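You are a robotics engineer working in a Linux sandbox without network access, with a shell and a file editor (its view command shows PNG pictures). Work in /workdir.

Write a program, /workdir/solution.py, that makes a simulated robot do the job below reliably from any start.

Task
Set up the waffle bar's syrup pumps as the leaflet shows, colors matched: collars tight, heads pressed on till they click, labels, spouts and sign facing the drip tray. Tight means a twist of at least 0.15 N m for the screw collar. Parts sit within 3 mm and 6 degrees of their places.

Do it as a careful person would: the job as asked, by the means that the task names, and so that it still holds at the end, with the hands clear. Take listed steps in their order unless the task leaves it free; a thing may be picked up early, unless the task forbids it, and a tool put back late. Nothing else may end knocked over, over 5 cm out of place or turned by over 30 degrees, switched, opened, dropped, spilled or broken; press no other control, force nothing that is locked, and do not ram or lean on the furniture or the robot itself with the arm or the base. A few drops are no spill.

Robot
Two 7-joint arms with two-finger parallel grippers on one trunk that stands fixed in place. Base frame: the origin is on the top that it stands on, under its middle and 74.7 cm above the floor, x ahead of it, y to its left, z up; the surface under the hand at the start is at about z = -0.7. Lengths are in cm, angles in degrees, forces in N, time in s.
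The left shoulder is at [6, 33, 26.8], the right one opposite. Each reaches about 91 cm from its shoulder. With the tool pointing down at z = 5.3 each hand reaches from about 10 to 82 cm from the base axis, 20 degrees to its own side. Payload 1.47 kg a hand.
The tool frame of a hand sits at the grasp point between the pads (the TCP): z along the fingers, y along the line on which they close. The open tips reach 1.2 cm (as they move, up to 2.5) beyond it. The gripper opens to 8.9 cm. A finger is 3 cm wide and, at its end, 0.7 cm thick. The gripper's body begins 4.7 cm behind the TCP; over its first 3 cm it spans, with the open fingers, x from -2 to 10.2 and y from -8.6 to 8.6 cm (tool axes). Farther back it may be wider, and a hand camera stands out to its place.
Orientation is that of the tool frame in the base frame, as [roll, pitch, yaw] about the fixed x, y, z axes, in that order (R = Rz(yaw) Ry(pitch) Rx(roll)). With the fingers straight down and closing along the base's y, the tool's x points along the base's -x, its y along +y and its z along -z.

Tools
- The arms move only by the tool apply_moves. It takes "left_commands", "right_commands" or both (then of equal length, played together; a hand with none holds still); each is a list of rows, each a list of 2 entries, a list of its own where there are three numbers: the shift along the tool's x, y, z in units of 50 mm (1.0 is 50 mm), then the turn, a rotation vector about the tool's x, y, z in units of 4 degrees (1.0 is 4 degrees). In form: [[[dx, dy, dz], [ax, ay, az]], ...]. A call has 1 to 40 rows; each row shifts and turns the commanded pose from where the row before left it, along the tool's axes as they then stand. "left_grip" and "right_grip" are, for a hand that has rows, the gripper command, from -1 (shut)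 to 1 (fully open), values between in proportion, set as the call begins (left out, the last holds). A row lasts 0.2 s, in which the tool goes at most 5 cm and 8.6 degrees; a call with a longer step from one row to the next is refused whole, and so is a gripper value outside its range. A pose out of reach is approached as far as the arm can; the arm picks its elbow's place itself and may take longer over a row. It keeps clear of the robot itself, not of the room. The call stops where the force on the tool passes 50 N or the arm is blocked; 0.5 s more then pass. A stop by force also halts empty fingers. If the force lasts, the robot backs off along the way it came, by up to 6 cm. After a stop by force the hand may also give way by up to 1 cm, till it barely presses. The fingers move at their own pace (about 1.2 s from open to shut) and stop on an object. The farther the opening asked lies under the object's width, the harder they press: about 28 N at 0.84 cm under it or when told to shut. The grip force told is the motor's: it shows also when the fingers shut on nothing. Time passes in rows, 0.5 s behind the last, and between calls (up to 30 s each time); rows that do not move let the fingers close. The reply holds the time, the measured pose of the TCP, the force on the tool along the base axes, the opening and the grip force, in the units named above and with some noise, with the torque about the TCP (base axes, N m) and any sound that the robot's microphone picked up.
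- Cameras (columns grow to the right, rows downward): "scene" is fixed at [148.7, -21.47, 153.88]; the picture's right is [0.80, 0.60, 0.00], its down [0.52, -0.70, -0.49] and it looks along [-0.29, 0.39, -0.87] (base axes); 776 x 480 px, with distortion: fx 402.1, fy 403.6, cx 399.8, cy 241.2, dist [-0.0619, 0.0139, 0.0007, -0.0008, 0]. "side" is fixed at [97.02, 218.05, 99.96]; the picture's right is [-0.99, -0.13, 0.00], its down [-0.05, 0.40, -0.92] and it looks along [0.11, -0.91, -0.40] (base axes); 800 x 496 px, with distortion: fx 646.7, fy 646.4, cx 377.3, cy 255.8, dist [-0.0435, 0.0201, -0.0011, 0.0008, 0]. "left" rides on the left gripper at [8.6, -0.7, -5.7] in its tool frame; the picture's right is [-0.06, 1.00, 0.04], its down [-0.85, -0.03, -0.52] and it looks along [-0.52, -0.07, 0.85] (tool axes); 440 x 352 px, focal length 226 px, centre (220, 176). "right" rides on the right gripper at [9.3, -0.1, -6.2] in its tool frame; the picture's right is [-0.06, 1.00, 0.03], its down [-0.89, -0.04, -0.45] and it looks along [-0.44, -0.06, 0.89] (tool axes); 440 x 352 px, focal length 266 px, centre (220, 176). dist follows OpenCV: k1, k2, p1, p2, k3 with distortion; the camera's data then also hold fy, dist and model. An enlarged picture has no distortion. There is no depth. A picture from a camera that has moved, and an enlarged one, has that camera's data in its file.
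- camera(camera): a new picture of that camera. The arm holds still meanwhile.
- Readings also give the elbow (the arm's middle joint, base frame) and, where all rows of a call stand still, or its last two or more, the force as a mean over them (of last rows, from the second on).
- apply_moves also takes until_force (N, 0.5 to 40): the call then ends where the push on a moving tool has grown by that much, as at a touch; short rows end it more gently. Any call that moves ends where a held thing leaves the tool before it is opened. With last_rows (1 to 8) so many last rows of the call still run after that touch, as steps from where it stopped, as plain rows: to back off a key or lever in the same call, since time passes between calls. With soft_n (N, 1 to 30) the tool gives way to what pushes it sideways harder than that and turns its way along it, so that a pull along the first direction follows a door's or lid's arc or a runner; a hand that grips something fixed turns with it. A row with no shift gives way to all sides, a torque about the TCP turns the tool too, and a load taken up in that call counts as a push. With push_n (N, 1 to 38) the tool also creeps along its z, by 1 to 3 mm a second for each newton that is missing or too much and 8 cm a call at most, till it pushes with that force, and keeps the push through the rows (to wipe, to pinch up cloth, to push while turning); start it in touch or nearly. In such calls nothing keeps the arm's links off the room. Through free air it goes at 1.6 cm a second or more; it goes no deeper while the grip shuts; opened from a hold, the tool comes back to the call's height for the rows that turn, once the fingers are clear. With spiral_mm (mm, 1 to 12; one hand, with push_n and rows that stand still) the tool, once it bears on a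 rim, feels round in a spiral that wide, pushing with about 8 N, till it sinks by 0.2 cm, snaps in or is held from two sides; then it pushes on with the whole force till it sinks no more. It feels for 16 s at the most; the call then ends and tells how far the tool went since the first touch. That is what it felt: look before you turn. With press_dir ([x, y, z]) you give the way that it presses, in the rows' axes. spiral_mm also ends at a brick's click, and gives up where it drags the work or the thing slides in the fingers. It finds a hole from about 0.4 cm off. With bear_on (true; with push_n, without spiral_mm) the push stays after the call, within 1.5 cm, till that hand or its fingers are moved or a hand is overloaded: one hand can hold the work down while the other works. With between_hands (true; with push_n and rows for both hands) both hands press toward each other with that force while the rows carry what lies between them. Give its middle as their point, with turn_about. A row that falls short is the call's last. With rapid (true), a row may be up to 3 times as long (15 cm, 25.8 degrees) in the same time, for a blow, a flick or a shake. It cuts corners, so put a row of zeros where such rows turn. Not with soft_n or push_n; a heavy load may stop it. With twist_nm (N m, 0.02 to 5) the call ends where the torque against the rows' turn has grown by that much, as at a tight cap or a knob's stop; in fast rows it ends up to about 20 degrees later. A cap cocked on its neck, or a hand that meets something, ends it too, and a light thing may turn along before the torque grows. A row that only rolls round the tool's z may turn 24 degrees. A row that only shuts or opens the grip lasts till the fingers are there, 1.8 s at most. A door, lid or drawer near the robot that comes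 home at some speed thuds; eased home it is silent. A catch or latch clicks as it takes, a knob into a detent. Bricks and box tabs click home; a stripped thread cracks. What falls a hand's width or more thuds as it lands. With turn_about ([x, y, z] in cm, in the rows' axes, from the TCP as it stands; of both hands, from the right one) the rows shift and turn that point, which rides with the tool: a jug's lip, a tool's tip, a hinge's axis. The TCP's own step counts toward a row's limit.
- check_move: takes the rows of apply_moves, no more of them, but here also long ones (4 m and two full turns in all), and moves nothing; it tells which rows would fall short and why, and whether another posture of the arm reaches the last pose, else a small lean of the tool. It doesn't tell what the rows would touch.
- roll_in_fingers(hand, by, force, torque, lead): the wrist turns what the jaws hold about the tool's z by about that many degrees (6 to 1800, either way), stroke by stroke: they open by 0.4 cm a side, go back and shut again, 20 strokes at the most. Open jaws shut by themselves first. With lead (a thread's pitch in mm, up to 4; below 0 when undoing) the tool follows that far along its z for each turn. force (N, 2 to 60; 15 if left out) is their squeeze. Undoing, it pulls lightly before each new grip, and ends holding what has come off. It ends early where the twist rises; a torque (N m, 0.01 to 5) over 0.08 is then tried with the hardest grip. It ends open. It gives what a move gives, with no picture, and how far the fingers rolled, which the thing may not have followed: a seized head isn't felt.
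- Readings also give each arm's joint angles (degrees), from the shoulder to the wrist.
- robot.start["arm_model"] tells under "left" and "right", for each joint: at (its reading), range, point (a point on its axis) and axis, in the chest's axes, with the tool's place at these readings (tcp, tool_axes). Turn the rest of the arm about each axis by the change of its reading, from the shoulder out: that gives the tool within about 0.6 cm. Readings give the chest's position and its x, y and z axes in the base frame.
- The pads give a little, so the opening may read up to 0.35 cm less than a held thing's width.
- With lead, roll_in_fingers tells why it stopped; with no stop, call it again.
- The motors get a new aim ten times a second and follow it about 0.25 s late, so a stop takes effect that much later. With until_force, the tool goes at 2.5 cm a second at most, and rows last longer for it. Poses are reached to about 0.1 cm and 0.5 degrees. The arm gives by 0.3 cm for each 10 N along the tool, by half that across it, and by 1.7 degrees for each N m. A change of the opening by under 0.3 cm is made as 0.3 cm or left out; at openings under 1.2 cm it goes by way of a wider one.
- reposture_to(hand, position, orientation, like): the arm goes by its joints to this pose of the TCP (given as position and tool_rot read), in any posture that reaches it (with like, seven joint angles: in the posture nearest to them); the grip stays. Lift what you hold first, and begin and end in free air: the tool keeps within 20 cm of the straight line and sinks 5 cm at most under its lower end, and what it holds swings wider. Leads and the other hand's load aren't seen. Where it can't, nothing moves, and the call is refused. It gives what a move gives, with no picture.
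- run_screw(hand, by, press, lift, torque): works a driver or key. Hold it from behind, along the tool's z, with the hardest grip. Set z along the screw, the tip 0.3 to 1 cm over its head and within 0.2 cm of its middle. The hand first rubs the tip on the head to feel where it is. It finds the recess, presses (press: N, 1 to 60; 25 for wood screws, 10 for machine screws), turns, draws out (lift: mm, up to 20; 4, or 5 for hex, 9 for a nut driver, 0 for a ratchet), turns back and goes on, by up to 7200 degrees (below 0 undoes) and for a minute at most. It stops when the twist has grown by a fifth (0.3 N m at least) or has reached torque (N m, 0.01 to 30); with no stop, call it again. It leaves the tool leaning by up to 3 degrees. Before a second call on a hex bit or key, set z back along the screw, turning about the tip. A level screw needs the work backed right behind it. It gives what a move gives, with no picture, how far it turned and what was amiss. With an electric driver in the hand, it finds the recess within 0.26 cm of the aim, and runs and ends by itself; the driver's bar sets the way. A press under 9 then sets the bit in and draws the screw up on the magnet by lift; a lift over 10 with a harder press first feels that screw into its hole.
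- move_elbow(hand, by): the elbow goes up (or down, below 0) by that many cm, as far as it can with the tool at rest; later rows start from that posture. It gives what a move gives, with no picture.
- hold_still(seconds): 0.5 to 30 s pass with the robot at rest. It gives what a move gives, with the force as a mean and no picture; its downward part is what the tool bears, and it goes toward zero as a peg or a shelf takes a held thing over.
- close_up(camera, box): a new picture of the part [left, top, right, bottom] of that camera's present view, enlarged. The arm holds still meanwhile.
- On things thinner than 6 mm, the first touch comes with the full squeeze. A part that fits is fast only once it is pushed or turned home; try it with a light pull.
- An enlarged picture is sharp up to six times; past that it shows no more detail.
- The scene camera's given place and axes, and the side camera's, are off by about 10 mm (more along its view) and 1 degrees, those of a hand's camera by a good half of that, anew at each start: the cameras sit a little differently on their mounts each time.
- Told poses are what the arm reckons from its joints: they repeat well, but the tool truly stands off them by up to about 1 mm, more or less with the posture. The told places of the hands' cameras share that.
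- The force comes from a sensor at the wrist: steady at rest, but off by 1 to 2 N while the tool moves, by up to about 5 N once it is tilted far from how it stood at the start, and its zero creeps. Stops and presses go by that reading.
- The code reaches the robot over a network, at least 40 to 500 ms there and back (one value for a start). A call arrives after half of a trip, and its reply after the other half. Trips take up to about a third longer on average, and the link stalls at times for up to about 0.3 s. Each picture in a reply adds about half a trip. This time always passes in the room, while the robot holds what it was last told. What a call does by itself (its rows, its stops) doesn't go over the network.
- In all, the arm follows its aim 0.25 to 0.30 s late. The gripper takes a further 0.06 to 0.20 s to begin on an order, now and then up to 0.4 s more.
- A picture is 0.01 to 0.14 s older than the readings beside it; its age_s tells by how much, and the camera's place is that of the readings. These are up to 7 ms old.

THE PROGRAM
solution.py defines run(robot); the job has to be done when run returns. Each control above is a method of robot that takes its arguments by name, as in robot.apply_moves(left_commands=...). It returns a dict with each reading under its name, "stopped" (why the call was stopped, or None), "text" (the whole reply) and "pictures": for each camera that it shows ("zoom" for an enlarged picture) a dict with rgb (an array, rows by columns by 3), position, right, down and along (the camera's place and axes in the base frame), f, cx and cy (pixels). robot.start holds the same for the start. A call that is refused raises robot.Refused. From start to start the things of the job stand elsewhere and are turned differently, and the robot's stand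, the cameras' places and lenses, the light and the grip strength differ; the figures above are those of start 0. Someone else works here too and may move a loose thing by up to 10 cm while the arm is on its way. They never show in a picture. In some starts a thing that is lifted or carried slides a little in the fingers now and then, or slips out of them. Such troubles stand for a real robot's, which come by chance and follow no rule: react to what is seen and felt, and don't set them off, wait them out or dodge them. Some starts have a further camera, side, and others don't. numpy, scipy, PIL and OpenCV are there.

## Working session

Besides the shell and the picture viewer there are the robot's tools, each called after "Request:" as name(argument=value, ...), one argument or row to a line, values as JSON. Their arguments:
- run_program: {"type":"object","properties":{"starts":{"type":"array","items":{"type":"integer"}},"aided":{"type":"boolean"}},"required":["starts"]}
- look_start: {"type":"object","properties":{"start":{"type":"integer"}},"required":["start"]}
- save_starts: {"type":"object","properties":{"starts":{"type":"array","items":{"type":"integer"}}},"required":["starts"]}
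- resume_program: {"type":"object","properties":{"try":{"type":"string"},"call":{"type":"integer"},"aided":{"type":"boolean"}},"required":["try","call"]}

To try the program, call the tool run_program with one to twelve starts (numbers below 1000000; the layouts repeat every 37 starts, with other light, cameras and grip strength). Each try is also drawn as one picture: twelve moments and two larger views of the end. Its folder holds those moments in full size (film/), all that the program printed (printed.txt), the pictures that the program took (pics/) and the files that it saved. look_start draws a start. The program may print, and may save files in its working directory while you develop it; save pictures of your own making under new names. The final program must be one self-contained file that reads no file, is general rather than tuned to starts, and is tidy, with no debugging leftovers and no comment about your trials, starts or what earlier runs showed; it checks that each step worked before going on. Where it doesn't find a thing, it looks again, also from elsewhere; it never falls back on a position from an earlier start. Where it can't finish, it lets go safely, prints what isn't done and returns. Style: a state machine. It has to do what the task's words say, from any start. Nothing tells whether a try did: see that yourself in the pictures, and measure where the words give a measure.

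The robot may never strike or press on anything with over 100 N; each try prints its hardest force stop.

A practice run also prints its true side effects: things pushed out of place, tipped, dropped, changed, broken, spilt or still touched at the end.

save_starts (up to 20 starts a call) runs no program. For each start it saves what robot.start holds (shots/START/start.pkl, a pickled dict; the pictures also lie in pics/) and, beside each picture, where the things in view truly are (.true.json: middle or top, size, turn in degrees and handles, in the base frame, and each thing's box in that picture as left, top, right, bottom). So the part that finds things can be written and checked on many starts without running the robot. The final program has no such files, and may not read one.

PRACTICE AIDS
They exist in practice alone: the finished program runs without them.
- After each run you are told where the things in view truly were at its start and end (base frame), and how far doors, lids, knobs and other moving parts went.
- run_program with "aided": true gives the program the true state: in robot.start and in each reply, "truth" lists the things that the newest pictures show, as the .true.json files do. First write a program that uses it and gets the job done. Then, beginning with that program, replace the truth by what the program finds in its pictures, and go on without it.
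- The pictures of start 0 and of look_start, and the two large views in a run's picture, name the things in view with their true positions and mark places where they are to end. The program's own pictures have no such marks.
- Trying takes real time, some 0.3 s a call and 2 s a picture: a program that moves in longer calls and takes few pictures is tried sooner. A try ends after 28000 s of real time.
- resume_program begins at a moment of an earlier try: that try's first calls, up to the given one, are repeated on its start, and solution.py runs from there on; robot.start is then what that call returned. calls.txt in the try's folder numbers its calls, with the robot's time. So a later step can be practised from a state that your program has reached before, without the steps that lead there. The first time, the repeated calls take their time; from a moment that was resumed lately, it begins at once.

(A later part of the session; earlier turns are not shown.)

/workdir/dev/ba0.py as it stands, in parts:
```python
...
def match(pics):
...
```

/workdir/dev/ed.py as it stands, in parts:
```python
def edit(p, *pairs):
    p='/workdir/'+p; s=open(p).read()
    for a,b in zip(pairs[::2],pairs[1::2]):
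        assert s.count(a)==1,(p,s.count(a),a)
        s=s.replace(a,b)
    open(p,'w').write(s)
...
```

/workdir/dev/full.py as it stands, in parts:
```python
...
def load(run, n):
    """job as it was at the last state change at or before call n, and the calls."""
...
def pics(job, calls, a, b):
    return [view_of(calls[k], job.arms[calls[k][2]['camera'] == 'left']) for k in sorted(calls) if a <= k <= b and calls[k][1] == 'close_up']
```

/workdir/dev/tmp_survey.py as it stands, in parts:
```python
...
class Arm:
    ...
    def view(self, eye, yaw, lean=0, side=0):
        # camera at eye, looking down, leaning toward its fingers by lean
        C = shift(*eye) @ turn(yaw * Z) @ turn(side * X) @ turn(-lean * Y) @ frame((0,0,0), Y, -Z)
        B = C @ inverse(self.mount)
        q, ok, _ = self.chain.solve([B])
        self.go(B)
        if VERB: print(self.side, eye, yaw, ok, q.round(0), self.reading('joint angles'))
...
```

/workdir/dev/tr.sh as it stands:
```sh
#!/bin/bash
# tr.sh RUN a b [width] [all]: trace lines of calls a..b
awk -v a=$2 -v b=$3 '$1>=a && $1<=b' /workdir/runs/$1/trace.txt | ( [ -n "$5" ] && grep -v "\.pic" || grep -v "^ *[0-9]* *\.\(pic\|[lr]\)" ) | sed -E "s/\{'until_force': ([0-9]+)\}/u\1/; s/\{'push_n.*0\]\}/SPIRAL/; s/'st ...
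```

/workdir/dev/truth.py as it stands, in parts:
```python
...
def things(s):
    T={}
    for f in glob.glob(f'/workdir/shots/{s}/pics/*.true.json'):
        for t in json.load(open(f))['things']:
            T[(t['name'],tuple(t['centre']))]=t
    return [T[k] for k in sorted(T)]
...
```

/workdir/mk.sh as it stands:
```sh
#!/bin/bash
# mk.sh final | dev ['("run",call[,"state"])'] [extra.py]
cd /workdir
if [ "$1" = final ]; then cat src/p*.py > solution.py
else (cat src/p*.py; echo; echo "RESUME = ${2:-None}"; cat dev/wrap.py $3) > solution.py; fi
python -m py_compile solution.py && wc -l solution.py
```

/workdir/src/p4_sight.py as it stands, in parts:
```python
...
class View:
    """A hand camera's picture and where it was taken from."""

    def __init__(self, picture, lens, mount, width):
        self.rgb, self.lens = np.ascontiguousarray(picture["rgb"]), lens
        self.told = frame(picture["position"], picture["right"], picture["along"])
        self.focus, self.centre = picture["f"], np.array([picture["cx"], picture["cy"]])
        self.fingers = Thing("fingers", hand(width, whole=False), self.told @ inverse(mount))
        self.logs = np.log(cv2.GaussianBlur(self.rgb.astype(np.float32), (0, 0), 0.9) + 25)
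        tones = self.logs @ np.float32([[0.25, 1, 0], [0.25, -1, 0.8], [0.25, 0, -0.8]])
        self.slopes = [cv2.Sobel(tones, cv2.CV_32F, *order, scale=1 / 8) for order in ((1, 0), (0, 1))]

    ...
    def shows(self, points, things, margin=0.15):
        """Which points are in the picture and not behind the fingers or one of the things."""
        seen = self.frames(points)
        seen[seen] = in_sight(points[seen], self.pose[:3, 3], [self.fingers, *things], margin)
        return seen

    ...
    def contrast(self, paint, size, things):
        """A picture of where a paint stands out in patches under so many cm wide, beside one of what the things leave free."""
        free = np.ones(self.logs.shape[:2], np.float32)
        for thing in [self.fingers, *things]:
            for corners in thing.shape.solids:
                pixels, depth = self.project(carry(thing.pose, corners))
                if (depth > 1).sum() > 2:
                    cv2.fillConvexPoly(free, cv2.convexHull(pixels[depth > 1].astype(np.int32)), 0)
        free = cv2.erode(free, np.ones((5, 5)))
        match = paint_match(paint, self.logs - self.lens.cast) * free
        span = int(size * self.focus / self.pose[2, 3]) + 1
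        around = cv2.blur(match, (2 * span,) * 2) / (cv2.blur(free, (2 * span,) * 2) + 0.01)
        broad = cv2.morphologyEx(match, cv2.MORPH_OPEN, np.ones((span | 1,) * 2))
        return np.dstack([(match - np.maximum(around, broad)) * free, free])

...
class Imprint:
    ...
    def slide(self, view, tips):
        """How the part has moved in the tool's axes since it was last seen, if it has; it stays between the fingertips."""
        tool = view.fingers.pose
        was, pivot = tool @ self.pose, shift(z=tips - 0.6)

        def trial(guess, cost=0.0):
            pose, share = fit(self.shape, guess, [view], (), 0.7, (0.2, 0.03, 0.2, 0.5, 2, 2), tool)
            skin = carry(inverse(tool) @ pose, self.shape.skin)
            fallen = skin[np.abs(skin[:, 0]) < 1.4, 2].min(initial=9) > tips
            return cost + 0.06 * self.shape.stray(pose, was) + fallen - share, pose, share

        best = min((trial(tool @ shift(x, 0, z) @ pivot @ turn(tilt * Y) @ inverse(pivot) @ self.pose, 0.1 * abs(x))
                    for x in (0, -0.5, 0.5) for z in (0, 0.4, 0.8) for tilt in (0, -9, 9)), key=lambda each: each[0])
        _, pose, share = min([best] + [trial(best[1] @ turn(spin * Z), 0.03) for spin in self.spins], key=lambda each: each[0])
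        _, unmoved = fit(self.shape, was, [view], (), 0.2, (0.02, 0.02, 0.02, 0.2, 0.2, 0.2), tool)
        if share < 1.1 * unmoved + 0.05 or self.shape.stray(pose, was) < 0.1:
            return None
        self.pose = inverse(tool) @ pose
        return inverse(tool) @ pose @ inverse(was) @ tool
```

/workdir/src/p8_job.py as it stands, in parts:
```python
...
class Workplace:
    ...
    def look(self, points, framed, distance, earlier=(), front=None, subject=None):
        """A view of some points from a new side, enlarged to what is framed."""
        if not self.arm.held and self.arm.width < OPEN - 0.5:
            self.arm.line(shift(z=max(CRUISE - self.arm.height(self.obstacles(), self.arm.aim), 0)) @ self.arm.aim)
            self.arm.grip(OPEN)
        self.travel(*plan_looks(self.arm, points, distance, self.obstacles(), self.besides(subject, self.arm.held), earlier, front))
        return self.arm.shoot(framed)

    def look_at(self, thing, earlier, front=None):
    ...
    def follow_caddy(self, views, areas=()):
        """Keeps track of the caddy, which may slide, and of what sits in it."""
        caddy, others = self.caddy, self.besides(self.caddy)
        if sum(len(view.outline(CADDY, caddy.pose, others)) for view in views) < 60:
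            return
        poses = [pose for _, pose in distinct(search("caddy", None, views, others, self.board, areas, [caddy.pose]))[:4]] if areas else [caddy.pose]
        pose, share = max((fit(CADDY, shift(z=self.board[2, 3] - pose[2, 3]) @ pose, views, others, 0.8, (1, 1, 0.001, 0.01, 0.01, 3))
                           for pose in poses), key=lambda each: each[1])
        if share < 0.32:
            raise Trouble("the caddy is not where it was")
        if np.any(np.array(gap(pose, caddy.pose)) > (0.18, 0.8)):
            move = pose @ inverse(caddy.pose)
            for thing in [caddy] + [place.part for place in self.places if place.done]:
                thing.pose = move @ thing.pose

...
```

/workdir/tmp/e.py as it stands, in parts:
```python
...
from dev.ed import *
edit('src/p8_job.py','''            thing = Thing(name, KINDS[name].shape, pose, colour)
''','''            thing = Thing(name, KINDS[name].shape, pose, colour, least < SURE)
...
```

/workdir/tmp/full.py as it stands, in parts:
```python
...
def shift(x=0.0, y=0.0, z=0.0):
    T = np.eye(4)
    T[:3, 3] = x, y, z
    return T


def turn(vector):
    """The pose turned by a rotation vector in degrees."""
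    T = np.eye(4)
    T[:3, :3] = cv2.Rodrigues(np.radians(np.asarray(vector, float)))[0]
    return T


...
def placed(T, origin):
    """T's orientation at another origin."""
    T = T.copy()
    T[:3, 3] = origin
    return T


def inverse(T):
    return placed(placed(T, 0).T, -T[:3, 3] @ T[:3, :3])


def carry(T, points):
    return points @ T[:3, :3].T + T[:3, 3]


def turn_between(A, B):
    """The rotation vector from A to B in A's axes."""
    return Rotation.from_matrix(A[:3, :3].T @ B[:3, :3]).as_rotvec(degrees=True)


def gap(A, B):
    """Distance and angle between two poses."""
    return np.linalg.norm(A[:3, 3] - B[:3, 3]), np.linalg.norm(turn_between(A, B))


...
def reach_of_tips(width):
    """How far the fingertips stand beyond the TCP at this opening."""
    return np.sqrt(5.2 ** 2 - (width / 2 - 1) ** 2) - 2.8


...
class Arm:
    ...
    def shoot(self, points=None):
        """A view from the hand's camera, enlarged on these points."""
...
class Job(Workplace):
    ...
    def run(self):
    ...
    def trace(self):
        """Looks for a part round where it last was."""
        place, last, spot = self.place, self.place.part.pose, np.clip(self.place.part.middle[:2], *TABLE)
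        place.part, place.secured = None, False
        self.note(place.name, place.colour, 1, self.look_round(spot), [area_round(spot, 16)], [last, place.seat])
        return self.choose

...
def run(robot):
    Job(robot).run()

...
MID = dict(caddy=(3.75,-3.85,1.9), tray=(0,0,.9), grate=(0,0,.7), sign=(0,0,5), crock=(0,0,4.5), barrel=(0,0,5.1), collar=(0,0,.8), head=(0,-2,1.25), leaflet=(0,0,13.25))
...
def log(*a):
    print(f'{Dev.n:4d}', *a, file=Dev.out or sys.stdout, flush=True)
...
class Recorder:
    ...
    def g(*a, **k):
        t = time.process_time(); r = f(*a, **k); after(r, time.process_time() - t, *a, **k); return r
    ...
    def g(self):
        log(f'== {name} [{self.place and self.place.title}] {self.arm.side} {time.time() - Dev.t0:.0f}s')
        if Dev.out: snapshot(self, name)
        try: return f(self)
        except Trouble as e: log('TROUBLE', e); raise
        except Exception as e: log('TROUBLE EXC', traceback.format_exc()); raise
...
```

```bash
cd /workdir; F='fit __init\|== choose\|== recover\|fit pick\|marked'; dev/tr.sh 029_start265 127 185 165 | grep -v "$F"; echo; dev/tr.sh 029_start261 110 110 | grep misfit;  dev/tr.sh 029_start261 348 400 165 | grep -v "$F" | head -30
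```

```text
 130 caddy 1 share 0.85 [-0. 0.05] 0.3 stray 0.12 ERR[-0. 0.08 0.04] tilt 0.0/0 yaw 85.0
 131 hold SLID 0.17 0.33 vs grasp [0.18 -0. 0.21] [0.1 -2.5 0. ] ERR[0.18 -0.01 2.85] tilt 2.6/2 yaw 86.0
 135 caddy 1 share 0.86 [-0.01 0.04] 0.3 stray 0.11 ERR[-0.01 0.07 0.04] tilt 0.0/0 yaw 85.0
 136 hold 0.32 0.39 vs grasp [0.18 -0. 0.21] [0.1 -2.5 0. ] ERR[0.09 -0.03 2.89] tilt 0.2/1 yaw 86.0
 137 == insert [orange crock] right 589s
 138 !r apply 32 u4 [41.07, -13.66, 10.91] [-180.0, -17.3, -4.7] F [0.1, 0.6, -2.1] w 5.4 {'TOUCH'}
 138 above 2.85
 139 !r apply 4 {'push_n': 10, 'spiral_mm': 4, 'press_dir': [-0.3, 0.0, 0.95]} [40.97, -13.94, 10.95] [-178.4, -18.2, -5.5] F [3.5, 11.0, 4.1] w 5.4 {'the right tool
 139 above 2.9
 139 TROUBLE the part does not go in
 146 search caddy [1.13, 0.32, 0.23, 0.2] [41.96 -5.87 0.23] z[-0. -0. 1.] yaw85.1 1.3s
 146 caddy 3 share 0.59 [-0. -0.] 0.0 stray 0.00 
 146 caddy 3 share 0.25 [-0.1 0.07] 1.1 stray 0.39 
 146 caddy 3 share 0.16 [-0.23 -0.02] 0.9 stray 0.49 
 146 caddy 3 share 0.15 [-0.08 0.01] 0.0 stray 0.09 
 146 == carry_over [orange crock] right 647s
 149 caddy 1 share 0.81 [-0.03 0.05] 0.3 stray 0.12 ERR[0.01 0.06 0.04] tilt 0.0/0 yaw 85.0
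 150 hold 0.23 0.38 vs grasp [0.18 -0. 0.21] [0.1 -2.5 0. ] ERR[0.1 0.05 2.95] tilt 0.3/0 yaw 85.0
 151 == insert [orange crock] right 662s
 152 !r apply 32 u4 [40.68, -14.32, 10.96] [179.7, -17.5, -4.7] F [0.3, 0.6, -1.8] w 5.4 {'TOUCH'}
 152 above 2.9
 153 !r apply 4 {'push_n': 10, 'spiral_mm': 4, 'press_dir': [-0.3, -0.0, 0.95]} [40.31, -14.09, 10.99] [179.5, -17.9, -5.0] F [4.9, -5.0, 8.0] w 5.4 {'the right tool
 153 above 2.93
 153 TROUBLE the part does not go in
 153 == put_down [orange crock] right 695s
 157 !r apply 21 u4 [53.32, -31.66, 9.81] [179.9, -17.6, -108.9] F [-0.3, 0.1, -1.5] w 5.4 {'TOUCH'}
 159 == locate [blue crock] right 716s
 167 search crock blue [0.98, 0.33, 0.32, 0.28] [44.42 -46.56 -0.58] z[0. -0. 1.] yaw176.1 ERR[0.02 0.04 0.02] tilt 0.1/0 yaw -95.0 1.1s
 167 refine crock [44.43 -46.57 -0.56] z[0. -0. 1.] yaw176.1 ERR[0.03 0.03 0.04] tilt 0.0/0 yaw -95.0
 167 misfit [40.77 2. 179.01]
 167 == plan [blue crock] right 727s
 167 plan_pick right 0.0 [44.43 -46.57 5.96] z[-0. 0. -1.] yaw-3.9 7.6000000000000005 0.5s
 167 == pick [blue crock] right 727s
 171 refine crock [44.43 -46.57 -0.56] z[0. 0. 1.] yaw-94.3 ERR[0.03 0.03 0.04] tilt 0.0/0 yaw -95.0
 177 == carry_over [blue crock] right 744s
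 181 caddy 1 share 0.64 [-0.02 -0. ] 0.2 stray 0.06 ERR[0.01 0.02 0.04] tilt 0.0/0 yaw 85.0
 182 hold 0.87 0.87 vs grasp [0. 0. 0.11] [0. 0. 0.] ERR[0.05 0.03 0.1 ] tilt 0.1/0 yaw 84.0
 183 == insert [blue crock] right 760s
 184 !r apply 32 u4 [41.95, -5.87, 8.08] [179.9, -0.1, 174.9] F [-0.3, 0.1, -1.7] w 5.43 {'TOUCH'}
 184 above 0.01

 110 misfit [0.13 0.42 1.6 ]
 348 search crock orange [0.78, 0.41, 0.35, 0.31] [32.04 -8.26 2.74] z[-0.02 1. 0.01] yaw-178.7 ERR[-0.05 -0.06 -0.02] tilt 89.4/90 yaw 1.0 5.9s
 348 refine crock [32.04 -8.26 2.74] z[-0.02 1. 0.01] yaw-178.7 ERR[-0.05 -0.06 -0.01] tilt 89.4/90 yaw 1.0
 348 misfit [8.74 9.1 113.54]
 348 == plan [orange crock] right 1156s
 348 plan_pick right inf None None 0.2s
 348 plan_pick left inf None None 0.2s
 348 plan_pick right inf None None 0.0s
 348 plan_pick right 9.0 [32.21 -7.02 3.7 ] z[-0.18 0.5 -0.84] yaw84.5 6.800000000000001 0.4s
 348 == pick [orange crock] right 1156s
 352 refine crock [32.03 -8.25 2.75] z[-0.02 1. 0.01] yaw1.2 ERR[-0.05 -0.05 -0.01] tilt 89.5/90 yaw 1.0
 355 !r apply 21 u5 [32.44, -7.95, 5.1] [-166.8, -29.6, 84.1] F [-0.6, -0.7, -0.6] w 6.76 {'TOUCH'}
 355 TROUBLE the fingers met something
 357 == locate [orange crock] right 1180s
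 365 search crock orange [0.44, 0.39, 0.22, 0.18] [32.03 -8.19 2.6 ] z[-0.02 1. 0.04] yaw1.5 ERR[-0.05 0. 0. ] tilt 87.4/90 yaw 1.0 7.7s
 365 refine crock [32. -8.25 2.57] z[-0.01 1. 0.03] yaw1.1 ERR[-0.06 -0.05 -0.12] tilt 88.5/90 yaw 1.0
 365 misfit [8.75 9.13 113.13]
 365 == plan [orange crock] right 1205s
 365 plan_pick right inf None None 0.2s
 365 plan_pick left inf None None 0.2s
 365 plan_pick right inf None None 0.0s
 365 plan_pick right 12.6 [32.3 -7.39 4.13] z[-0.18 0.52 -0.83] yaw84.1 7.6000000000000005 0.4s
 365 == pick [orange crock] right 1206s
 369 refine crock [32.02 -8.23 2.57] z[-0.02 1. 0.02] yaw1.3 ERR[-0.06 -0.03 -0.13] tilt 88.6/90 yaw 1.0
 372 !r apply 19 u5 [32.4, -7.92, 4.86] [-166.1, -30.6, 83.7] F [-0.1, -1.4, -0.6] w 7.56 {'TOUCH'}
 372 TROUBLE the fingers met something
 374 == locate [orange crock] right 1232s
 382 search crock orange [0.43, 0.25, 0.22, 0.21] [32. -8.14 2.83] z[-0.01 1. 0. ] yaw0.6 ERR[-0.04 0.06 0.05] tilt 89.7/90 yaw 1.0 8.1s
 382 refine crock [32.02 -8.19 2.62] z[-0.01 1. 0.03] yaw1.1 ERR[-0.04 0.01 -0.04] tilt 88.2/90 yaw 1.0
 382 misfit [8.71 9.03 113.1 ]
 382 == plan [orange crock] right 1253s
```

```bash
cd /workdir && dev/tr.sh 029_start265 108 130 175 all; OMP_NUM_THREADS=1 python -m dev.v 029_start265 116 137 137 1 raw
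```

```text
 108 .r repos 0 [49.89, -15.27, 17.06] [179.8, 16.3, -104.0] F [0.1, 0.0, -0.6] w 8.87 
 110 caddy 2 share 0.69 [0.04 0.03] 0.1 stray 0.10 ERR[0.03 0.07 0.04] tilt 0.0/0 yaw 85.0
 110 search grate [0.97] [50.26 -5.99 2.19] z[0. 0. 1.] yaw-94.5 ERR[-0.03 0.11 0.09] tilt 0.2/0 yaw -95.0 0.2s
 110 refine grate [50.27 -5.99 2.2 ] z[0. 0. 1.] yaw-94.6 ERR[-0.03 0.11 0.1 ] tilt 0.0/0 yaw -95.0
 110 misfit [0.2 0.05 0.05]
 110 == choose [grate] right 536s
 110 == locate [orange crock] right 536s
 111 .r repos 0 [30.06, -39.47, 15.56] [-179.9, 16.6, -84.1] F [-0.3, 0.0, -0.1] w 8.87 
 113 .r repos 0 [33.41, -30.33, 15.55] [179.5, 16.5, 16.1] F [-0.3, 0.0, -0.3] w 8.87 
 115 .r repos 0 [25.06, -30.83, 16.58] [-179.6, 4.3, 116.4] F [-0.1, 0.3, 0.0] w 8.87 
 116 search crock orange [0.93, 0.2, 0.19, 0.13] [28.01 -33.4 -0.59] z[0. 0.01 1. ] yaw160.9 ERR[0.01 0.02 0.01] tilt 0.4/0 yaw -19.0 1.2s
 116 refine crock [28.01 -33.37 -0.56] z[0. 0. 1.] yaw160.8 ERR[0.01 0.03 0.04] tilt 0.0/0 yaw -19.0
 116 marked [28.01 -33.37 -0.56] z[0. 0. 1.] yaw-19.2 True
 116 misfit [23.93 2. 104.68]
 116 == plan [orange crock] right 545s
 116 plan_pick right 2.8 [28.11 -33.1 5.92] z[-0.09 -0.24 -0.97] yaw-109.2 7.6000000000000005 0.3s
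 116 == pick [orange crock] right 545s
 117 .r apply 1 {'right_grip': 0.71} [25.08, -30.82, 16.59] [-179.6, 4.3, 116.2] F [-0.3, 0.4, -0.1] w 7.6 
 118 .r repos 0 [28.66, -31.5, 13.62] [-179.9, -15.0, -109.2] F [-0.2, 0.2, 0.1] w 7.6 
 119 .r apply 3 u10 [28.69, -31.48, 12.41] [-179.9, -15.0, -109.1] F [-0.2, 0.2, 0.1] w 7.6 
 120 fit pick 1 share 0.44 [0.07 0. -0.01] 0.3
 120 fit pick 3 share 0.44 [-0. -0.01 -0.03] 0.4
 120 refine crock [28.02 -33.37 -0.56] z[0. 0. 1.] yaw-19.1 ERR[0.02 0.03 0.04] tilt 0.0/0 yaw -19.0
 121 .r apply 1 {'right_grip': 0.71} [28.69, -31.48, 12.42] [-179.9, -15.0, -109.1] F [-0.2, 0.2, 0.2] w 7.6 
 122 .r apply 1 [28.69, -31.48, 12.42] [-179.9, -15.0, -109.1] F [-0.2, 0.2, 0.3] w 7.6 
 123 .r apply 23 u5 [28.09, -33.1, 5.98] [180.0, -15.1, -109.2] F [0.2, -0.1, 0.4] w 7.6 
 124 .r apply 1 {'right_grip': -1.0} [28.11, -33.1, 5.99] [-179.9, -15.1, -109.2] F [0.1, 0.4, 0.6] w 5.4 
 125 fit __init__ 1 share 0.45 [0.02 0.05 -0.01] 0.5
 126 .r apply 8 u20 [28.1, -33.1, 9.45] [180.0, -15.0, -109.2] F [-0.2, 0.4, -1.6] w 5.4 
 126 == carry_over [orange crock] right 566s
 127 .r apply 5 [28.06, -33.12, 18.34] [179.9, -15.0, -109.1] F [-0.2, 0.3, -1.9] w 5.4 
 128 .r repos 0 [41.34, -13.62, 18.27] [-179.9, -14.9, -4.6] F [-0.1, 0.4, -2.0] w 5.4 
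 129 .r apply 13 u10 [41.35, -13.68, 12.09] [-179.9, -14.9, -4.7] F [0.2, 0.2, -1.8] w 5.4 
 130 caddy 1 share 0.85 [-0. 0.05] 0.3 stray 0.12 ERR[-0. 0.08 0.04] tilt 0.0/0 yaw 85.0
```

View /workdir/tmp/m.png

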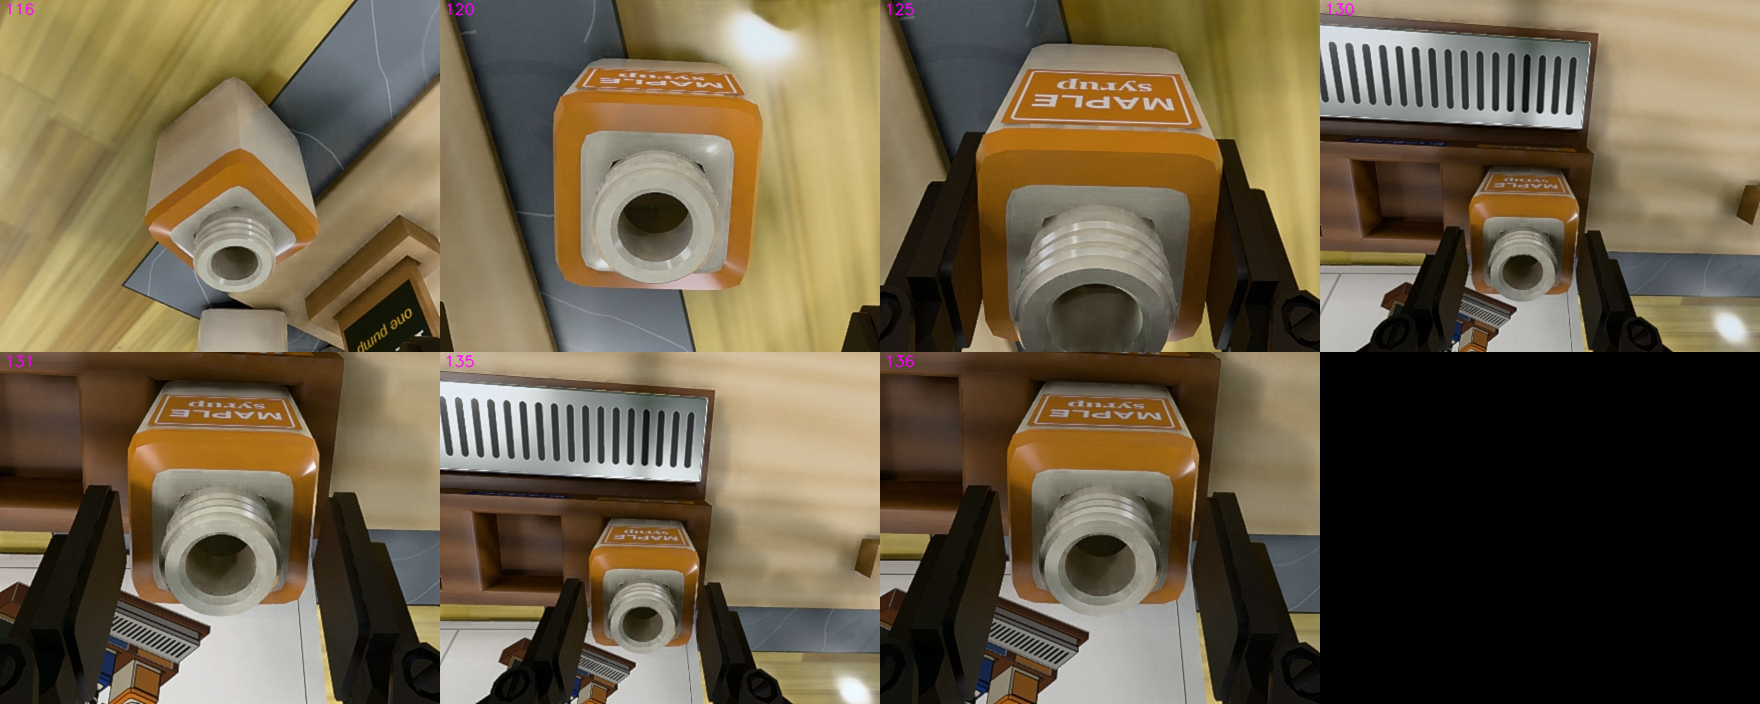

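```bash
cd /workdir && python - <<'E'
from dev.ed import *
edit('src/p4_sight.py',
'''        best = min((trial(tool @ shift(x, 0, z) @ pivot @ turn(tilt * Y) @ inverse(pivot) @ self.pose, 0.1 * abs(x))
                    for x in (0, -0.5, 0.5) for z in (0, 0.4, 0.8) for tilt in (0, -9, 9)), key=lambda each: each[0])
''','''        trials = [trial(tool @ shift(x, 0, z) @ pivot @ turn(tilt * Y) @ inverse(pivot) @ self.pose, 0.1 * abs(x))
                  for x in (0, -0.5, 0.5) for z in (0, 0.4, 0.8) for tilt in (0, -9, 9)]
        best = min(trials + [trial(shift(z=-drop) @ was, 0.05) for drop in np.arange(1.2, 3.7, 0.4)], key=lambda each: each[0])
''')
E
cat dev/t_hold.py | head -30; F='fit __init\|== choose\|fit pick\|marked'; dev/tr.sh 029_start267 84 125 165 | grep -v "$F"; echo; dev/tr.sh 029_start269 80 100 165 | grep -v "$F"; echo; dev/tr.sh 029_start262 508 545 165 | grep -v "$F"
```

```text
from dev.full import *
P=pickle.load(open('tmp/pairs.pkl','rb'))
class A: pass
def tp(rec,name):
    _,_,kw,rep=rec; side=kw['camera']
    T=shift(*rep[side+'_position']); T[:3,:3]=Rotation.from_euler('xyz',rep[side+'_tool_rot'],degrees=True).as_matrix()
    ts=[t for t in rep.get('truth') or [] if t['name'].endswith(name)]
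    if not ts: return np.zeros(3),0
    t=min(ts,key=lambda t:np.linalg.norm(t['centre']-T[:3,3])); return carry(inverse(T),np.array(t['centre'])), t['yaw']-rep[side+'_tool_rot'][2]
t0=time.time(); last=None; stats={}
for r,(ref,name,hold,off,cast,mount),rec in P:
    a=A(); a.lens=Lens(); a.lens.offset,a.lens.cast,a.mount=off,cast,mount
    if last!=(r,ref[0]): im=Imprint(KINDS[name].shape,hold,view_of(ref,a)); prev=ref
    last=(r,ref[0]); v=view_of(rec,a)
    S=im.slide(v,reach_of_tips(rec[3][rec[2]['camera']+'_gripper_width']))
    m=carry(hold,np.array(MID[name],float)); d=tp(rec,name)[0]-tp(prev,name)[0]; dy=(tp(rec,name)[1]-tp(prev,name)[1]+180)%360-180; prev=rec
    stats.setdefault(name,[]).append(im.debug[:2])
    if S is not None or np.linalg.norm(d)>.25: print(r,rec[0],name,*im.debug,'true',d.round(2),round(dy) if name=='head' else '','|',*(() if S is None else ((carry(S,m)-m).round(2),turn_between(np.eye(4),S).round(1))))
for k,v in stats.items(): print(k,np.percentile(v,[0,10,50],axis=0).T.round(2).tolist())
print(time.time()-t0)
 87 refine grate [63.99 9.68 0.02] z[0. -0. 1.] yaw86.4 ERR[0.09 -0.12 0.02] tilt 0.0/0 yaw 86.0
 93 == carry_over [grate] left 491s
 97 caddy 1 share 0.58 [-0.19 -0.18] 0.7 stray 0.48 
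 98 hold 0.92 0.92 vs grasp [0.03 0. -0. ] [0. 0. 0.] ERR[-0. -0.13 0. ] tilt 0.1/0 yaw 87.0
 99 == insert [grate] left 501s
 100 !l apply 15 u4 [51.42, 4.26, 5.42] [-179.7, 0.1, 85.8] F [-0.4, 0.6, 0.8] w 5.4 {'TOUCH'}
 100 above 0.69
 101 !l apply 4 SPIRAL [51.05, 4.49, 5.45] [179.9, 0.1, 84.9] F [1.2, -1.1, 6.1] w 5.4 {'the left tool went since the first touch': [-0.36, 0.24, 0.04]}
 101 above 0.72
 101 TROUBLE the part does not go in
 101 == recover [grate] left 530s
 108 search caddy [0.43, 0.18, 0.17, 0.16] [43.57 5.26 0.11] z[-0. -0. 1.] yaw86.4 1.2s
 108 caddy 3 share 0.27 [-0.04 -0. ] 0.1 stray 0.10 
 108 caddy 3 share 0.14 [0.19 0.02] 1.0 stray 0.56 
 108 caddy 3 share 0.10 [0.29 0.27] 1.1 stray 0.74 
 108 caddy 3 share 0.09 [0.25 -0.57] 0.8 stray 0.75 
 108 TROUBLE the caddy is not where it was
 108 == recover [grate] left 549s
 108 == put_down [grate] left 549s
 111 !l apply 21 u4 [65.91, 7.7, 2.85] [179.8, 0.1, 86.1] F [-0.1, 0.3, 0.4] w 5.4 {'TOUCH'}
 113 == locate [grate] left 571s
 121 search grate [0.95, 0.63, 0.44, 0.09] [65.91 7.88 0.25] z[-0.02 -0. 1. ] yaw86.3 ERR[0. 0.08 0.25] tilt 1.0/0 yaw 86.0 2.4s
 121 refine grate [65.9 7.88 0.02] z[-0. -0. 1.] yaw86.3 ERR[0. 0.08 0.02] tilt 0.0/0 yaw 86.0
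 121 misfit [14.93 1.9 0.53]
 121 == plan [grate] left 586s
 121 plan_pick left 4.5 [65.9 7.88 2.83] z[0. 0. -1.] yaw86.3 7.6000000000000005 0.6s
 121 == pick [grate] left 587s
 125 refine grate [65.93 7.83 0.36] z[0. 0. 1.] yaw86.3 ERR[0.03 0.03 0.36] tilt 0.0/0 yaw 86.0

 83 search grate [0.99, 0.59, 0.43, 0.31] [61.59 10.45 0.68] z[0.02 0. 1. ] yaw94.8 ERR[0.01 -0.05 0.08] tilt 1.3/0 yaw 95.0 2.2s
 83 refine grate [61.62 10.44 0.53] z[0. 0. 1.] yaw94.7 ERR[0.02 -0.06 -0.07] tilt 0.0/0 yaw 95.0
 83 misfit [13.46 1.9 0.18]
 83 == plan [grate] left 465s
 83 plan_pick left 3.7 [61.62 10.44 3.34] z[-0. -0. -1.] yaw-85.3 7.6000000000000005 0.7s
 83 == pick [grate] left 466s
 87 refine grate [61.58 10.45 0.53] z[0. 0. 1.] yaw94.7 ERR[-0.02 -0.05 -0.07] tilt 0.0/0 yaw 95.0
 90 !l apply 14 u5 [61.62, 10.47, 3.67] [179.8, 0.2, -85.2] F [-0.7, 0.2, 0.6] w 7.59 {'TOUCH'}
 90 TROUBLE the fingers met something
 90 == recover [grate] left 479s
 92 == locate [grate] left 481s
 100 search grate [1.12, 0.92, 0.89, 0.65] [59.17 5.12 0.64] z[0.01 -0. 1. ] yaw-85.7 ERR[-0.02 -0.08 0.04] tilt 0.7/0 yaw 94.0 2.1s

 516 !l apply 1 [36.73, -14.66, 17.93] [-179.0, 0.8, -179.9] F [-0.4, 1.6, 20.7] w 0.0 {'heard': 'snap'}
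 518 == check [orange head] left 1787s
 526 caddy 2 share 0.60 [0.04 0.11] 0.2 stray 0.16 ERR[0.05 0.08 0.01] tilt 0.0/0 yaw 88.0
 526 search head orange [0.94] [36.68 -14.66 12.99] z[-0.03 -0. 1. ] yaw83.5 ERR[-0.06 0.01 -0. ] tilt 1.6/1 yaw 84.0 0.1s
 526 refine head [36.64 -14.67 12.98] z[-0. 0. 1.] yaw83.0 ERR[-0.07 -0.02 -0.07] tilt 0.0/1 yaw 84.0
 526 misfit [0.13 0.08 4.99]
 526 TROUBLE the part does not sit right
 526 == recover [orange head] left 1800s
 526 == locate [orange head] left 1800s
 533 search head orange [0.85, 0.65, 0.41, 0.31] [36.68 -14.74 13.04] z[-0.01 0.03 1. ] yaw83.3 ERR[-0.05 -0.03 0.02] tilt 2.1/1 yaw 84.0 0.9s
 533 refine head [36.68 -14.7 13.08] z[-0. 0. 1.] yaw83.6 ERR[-0.03 -0.03 0.03] tilt 0.0/1 yaw 84.0
 533 misfit [0.14 0.02 4.39]
 533 == aim_spout [orange head] right 1814s
 533 misfit [0.14 0.02 4.39]
 540 !r apply 1 {'twist_nm': 0.3} [36.68, -14.73, 16.52] [-180.0, 0.0, -2.3] F [0.4, 0.0, -0.1] w 2.79 
 542 == press [orange head] right 1837s
 545 !r apply 21 u4 [36.71, -14.74, 17.99] [180.0, 0.0, 0.0] F [-0.2, -0.1, 0.9] w 0.0 {'TOUCH'}
```

```bash
cd /workdir && cat > dev/t_x.py <<'E'
import glob,re,numpy as np,collections
cnt=collections.Counter(); 
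for d in sorted(glob.glob('runs/02[7-9]*')):
    L=open(d+'/trace.txt').read().splitlines(); place=''; upd=None
    for l in L:
        m=re.match(r' *(\d+) == (\w+) \[(.*)\]',l)
        if m:
            state,place=m[2],m[3].split()[-1]
            if state=='pick': upd=None
            if state=='insert': cnt[place,'n']+=1; first=True
        m=re.match(r' *(\d+) +caddy (\d) share (\S+) \[(.*?)\] (\S+) stray (\S+) ?(.*)',l)
        if m and m[2] in '12':
            v=np.array(m[4].split(),float)
            if np.linalg.norm(v)>.18 or float(m[5])>.8:
                if m[2]=='1': upd=(d[-3:],m[1],place,m[3],v,m[5],m[7][:22])
                else: cnt['upd2']+=1
        if ' above ' in l and first:
            first=False
            if upd: print(*upd,'above',l.split()[-1]); upd=None
        if 'spiral_mm' in l: cnt[place,'spiral']+=1
print(dict(cnt))
E
python dev/t_x.py
```

```text
197 146 grate 0.72 [-0.22  0.01] 0.6  above 0.57
197 279 crock 0.64 [-0.38  0.24] 1.5 ERR[-0.12  0.12 -0.02] above 2.24
197 313 crock 0.75 [-0.01 -0.2 ] 0.4 ERR[-0.11 -0.11 -0.02] above -0.03
197 783 sign 0.63 [-0.12 -0.22] 0.3 ERR[-0.05 -0.05 -0.02] above -0.03
206 361 crock 0.59 [-0.26  0.03] 0.9 ERR[-0.11  0.15  0.01] above 2.22
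208 609 sign 0.55 [-0.14 -0.19] 0.6 ERR[-0.07 -0.19 -0.06] above 0.03
246 198 crock 0.57 [-0.21  0.06] 0.6 ERR[-0.07  0.01 -0.05] above -0.02
246 629 sign 0.60 [-0.19 -0.11] 0.3 ERR[-0.16 -0.11 -0.05] above -0.03
248 136 crock 0.62 [-0.18  0.06] 0.1 ERR[-0.07  0.16 -0.06] above -0.01
254 123 crock 0.47 [-0.25  0.  ] 0.1 ERR[-0.14  0.02 -0.1 ] above 0.31
257 485 head 0.77 [ 0.18 -0.01] 0.1 ERR[0.16 0.08 0.02] ti above 1.05
257 662 sign 0.65 [-0.11 -0.15] 0.3 ERR[-0.11 -0.07  0.02] above 0.05
260 156 crock 0.53 [-0.18  0.03] 0.3 ERR[-0.11  0.06 -0.03] above -0.04
261 828 sign 0.58 [-0.23 -0.1 ] 0.5 ERR[-0.1  -0.08 -0.07] above -0.01
267 97 grate 0.58 [-0.19 -0.18] 0.7  above 0.69
267 203 crock 0.45 [-0.14 -0.12] 0.4 ERR[-0.12  0.    0.02] above 0.02
267 302 barrel 0.59 [0.26 0.09] 0.5 ERR[0.17 0.05 0.02] ti above 0.1
267 770 sign 0.59 [-0.2  -0.11] 0.1 ERR[-0.02 -0.06  0.02] above 2.24
278 377 barrel 0.55 [-0.15  0.27] 0.2 ERR[-0.11  0.31 -0.03] above 0.14
{('tray', 'n'): 36, ('grate', 'n'): 46, ('grate', 'spiral'): 37, ('crock', 'n'): 107, ('barrel', 'n'): 104, ('collar', 'n'): 96, ('head', 'n'): 90, 'upd2': 21, ('crock', 'spiral'): 28, ('sign', 'n'): 29, ('sign', 'spiral'): 13, ('tray', 'spiral'): 2, ('collar', 'spiral'): 6, ('barrel', 'spiral'): 3, ('head', 'spiral'): 1}
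```

```bash
cd /workdir && cat > dev/t_x.py <<'E'
from dev.full import *
import re
kind=sys.argv[1]
for d in sorted(glob.glob('runs/02[89]*')+glob.glob('runs/03*')):
    L=open(d+'/trace.txt').read().splitlines(); run=d[5:]
    for i,l in enumerate(L):
        m=re.match(r' *(\d+) == insert \[.*%s\] (\w)'%kind,l)
        if m:
            n=int(m[1]); ab=[x.split()[-1] for x in L[i:i+6] if ' above ' in x]
            job,calls,st=load(run,n)
            tr=lambda name,rng:[t for k in rng if k in calls and isinstance(calls[k][3],dict) and calls[k][1]=='close_up' for t in calls[k][3].get('truth') or [] if t['name'].endswith(name)]
            c=tr('caddy',range(n,0,-1)); g=tr(kind,range(n,n-3,-1)); t=tr('tray',range(n,0,-1))
            if not(c and g): print(run[-3:],m[2],ab); continue
            P=job.arm.held.pose; g=min(g,key=lambda t:np.linalg.norm(t['centre']-P[:3,3]))
            C=shift(*c[0]['centre'])@placed(job.caddy.pose,0)@shift(*-np.array(MID['caddy']))
            print(run[-3:],m[2],ab,'part',carry(inverse(C),np.array(g['centre']))[:2].round(2),'tray',carry(inverse(C),np.array(t[0]['centre']))[:2].round(2),'caddy est',(inverse(C)@job.caddy.pose)[:2,3].round(2))
E
OMP_NUM_THREADS=1 python -m dev.t_x grate
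```

```text
235 r ['0.56', '0.04'] part [ 0.   -7.99] tray [ 0.1  -7.89] caddy est [0.07 0.07]
239 r ['0.49'] part [ 0.12 -8.01] tray [ 0.01 -7.92] caddy est [0.11 0.01]
241 l ['0.56', '-0.01'] part [ 0.04 -8.05] tray [ 0.04 -8.05] caddy est [-0.   -0.05]
246 l ['0.54', '-0.02'] part [-0.11 -7.89] tray [-0.01 -7.89] caddy est [-0.01 -0.  ]
248 r ['0.62', '0.02'] part [ 0.22 -8.  ] tray [-0.09 -7.91] caddy est [0.11 0.  ]
251 r ['0.56', '0.02'] part [ 0.14 -7.94] tray [ 0.14 -7.94] caddy est [ 0.12 -0.04]
252 r ['0.45'] part [ 0.08 -7.92] tray [ 0.08 -7.92] caddy est [ 0.11 -0.  ]
253 r ['0.59', '0.03'] part [ 0.03 -7.93] tray [ 0.13 -7.92] caddy est [0.05 0.02]
254 r ['0.11'] part [-0.04 -7.95] tray [ 0.16 -7.95] caddy est [ 0.01 -0.02]
255 r ['0.58', '0.0'] part [ 0.13 -8.02] tray [ 0.13 -8.02] caddy est [ 0.09 -0.07]
257 r ['0.57', '0.01'] part [-0.01 -7.97] tray [ 0.1  -7.88] caddy est [0.1  0.01]
258 r ['0.62', '0.04'] part [ 0.03 -8.02] tray [ 0.03 -7.92] caddy est [ 0.01 -0.01]
259 l ['0.54', '-0.01'] part [ 0.1  -7.96] tray [ 0.1  -7.96] caddy est [0.1 0. ]
260 r ['0.57', '0.03'] part [-0.04 -7.97] tray [-0.04 -7.97] caddy est [-0.05  0.04]
261 l ['0.04'] part [ 0.11 -8.03] tray [ 0.01 -8.03] caddy est [ 0.05 -0.1 ]
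262 r ['0.53', '-0.01'] part [-0.   -7.99] tray [-0.   -7.99] caddy est [-0.03 -0.  ]
263 l ['0.55', '0.0'] part [-0.05 -7.96] tray [ 0.05 -7.95] caddy est [-0.05 -0.02]
264 r ['0.55', '0.03'] part [ 0.02 -7.92] tray [-0.08 -7.92] caddy est [0.01 0.06]
265 r ['0.54', '0.0'] part [-0.15 -7.87] tray [ 0.06 -7.95] caddy est [0.05 0.02]
266 l ['0.52', '-0.02'] part [-0.05 -8.05] tray [ 0.05 -7.84] caddy est [0.01 0.09]
267 l ['0.69', '0.72'] part [ 0.15 -8.03] tray [ 0.15 -8.03] caddy est [-0.21  0.12]
267 l ['0.83', '0.21'] part [-0.16 -7.95] tray [ 0.05 -8.04] caddy est [-0.2   0.02]
268 r ['0.51'] part [ 0.04 -7.94] tray [ 0.04 -7.94] caddy est [0.01 0.05]
269 l ['0.63', '0.03'] part [-0.01 -7.94] tray [-0.01 -7.94] caddy est [-0.08  0.01]
278 l ['0.55', '0.08'] part [-0.07 -8.03] tray [ 0.04 -7.94] caddy est [ 0.04 -0.02]
```

```bash
cd /workdir && python - <<'E'
from dev.ed import *
edit('src/p4_sight.py',
'''        self.logs = np.log(''','''        self.screens = [self.fingers]
        self.logs = np.log(''',
'''    """A hand camera's picture and where it was taken from."""''','''    """A hand camera's picture, where it was taken from, and the screens that the hand itself puts in it."""''',
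'''not behind the fingers or one of the things."""''','''not behind a screen or one of the things."""''',
'''[self.fingers, *things], margin)''','''[*self.screens, *things], margin)''',
'''for thing in [self.fingers, *things]:''','''for thing in [*self.screens, *things]:''')
edit('src/p8_job.py',
'''        return self.arm.shoot(framed)
''','''        view = self.arm.shoot(framed)
        if self.arm.held:
            view.screens.append(copy.copy(self.arm.held))
        return view
''',
'''        if np.any(np.array(gap(pose, caddy.pose)) > (0.18, 0.8)):''','''        if np.any(np.greater(gap(pose, caddy.pose), (0.18, 0.8) if len(views) > 1 else (0.33, 1.3))):''')
E
cat > dev/t_y.py <<'E'
from dev.full import *
import re
for d in sorted(glob.glob('runs/'+sys.argv[1])):
    run=d[5:]; L=open(d+'/trace.txt').read().splitlines(); last=None
    for l in L:
        m=re.match(r' *(\d+) +hold (SLID)?',l)
        if m:
            n=int(m[1]); j,calls,st=load(run,n)
            if st['n']!=last: job=j; last=st['n']
            arm=job.arm; v=pics(job,calls,n,n)[0]
            S=arm.imprint.slide(v,reach_of_tips(arm.held_width))
            if S is not None or m[2]:
                mid=carry(arm.hold,arm.held.shape.middle)
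                print(run[-3:],n,arm.held.name,None if S is None else ((carry(S,mid)-mid).round(2),turn_between(np.eye(4),S).round(1)),'| was',l[l.index('grasp')+5:][:75],flush=True)
E
OMP_NUM_THREADS=1 python -m dev.t_y '029*26[57]' > tmp/a.txt & OMP_NUM_THREADS=1 python -m dev.fake 3 | tail -3; wait; cat tmp/a.txt
```

```text
orange pump's head: the caddy is not where it was
The syrup pumps are set up.
mem 249 calls 623 pics 192 real 130s cpu 131s
265 131 crock (array([-0.71, -0.01,  2.77]), array([ 0.2, -2. , -0.1])) | was  [ 0.18 -0.    0.21] [ 0.1 -2.5  0. ] ERR[ 0.18 -0.01  2.85] tilt 2.6/2 yaw
265 150 crock (array([-0.9 , -0.01,  2.74]), array([0.1, 0.1, 0.2])) | was  [ 0.18 -0.    0.21] [ 0.1 -2.5  0. ] ERR[0.1  0.05 2.95] tilt 0.3/0 yaw 85
265 323 barrel (array([-0.23,  0.  ,  0.38]), array([ 0. , -0.9, -0.4])) | was  [-0.22  0.03  0.32] [ 0.  -0.8 -0.4] ERR[-0.19 -0.14  0.06] tilt 1.0/4 yaw
265 512 head (array([ 0.01, -0.21, -0.02]), array([0. , 1.2, 6.7])) | was  [-0.02  0.02 -0.16] [0.  1.2 6.8] ERR[ 0.03  0.14 -0.05] tilt 1.2/1 yaw 75
267 136 grate (array([-0.  , -0.01,  0.35]), array([ 0.1,  0.1, -0. ])) | was  [-0.   -0.01  0.36] [ 0.1  0.1 -0. ] ERR[-0.02 -0.03  0.27] tilt 0.1/0 yaw
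267 637 head (array([ 0.11, -0.17,  0.  ]), array([ 0.1, -1.8, -7.3])) | was  [-0.16  0.03  5.01] [169.7  57.9   2.7] ERR[-0.31 -0.1   0.1 ] tilt 90.6/9
```

```bash
cd /workdir && grep -n -B8 -A6 "TROUBLE" runs/000_fake3/trace.txt | grep -v "\.pic\| \.[lr] " | cut -c1-150 | tail -20; grep -h "caddy 1 share" runs/02[789]*/trace.txt | awk '{print $5}' | sort -n | head -12 | tr '\n' ' '; ./mk.sh dev
```

```text
737- 443    fit __init__ 1 share 0.76 [-0.01  0.    0.02] 0.0
739- 444 == carry_over [orange pump's head] left 111s
743- 447    caddy 1 share 0.24 [-0.42  0.07] 0.8 stray 0.74 ERR[0.3  0.37 0.01] tilt 0.0/0 yaw 88
744: 447 TROUBLE the caddy is not where it was
745- 447 == recover [orange pump's head] left 111s
0.40 0.45 0.46 0.47 0.48 0.48 0.49 0.49 0.49 0.50 0.52 0.52 1954 solution.py
```

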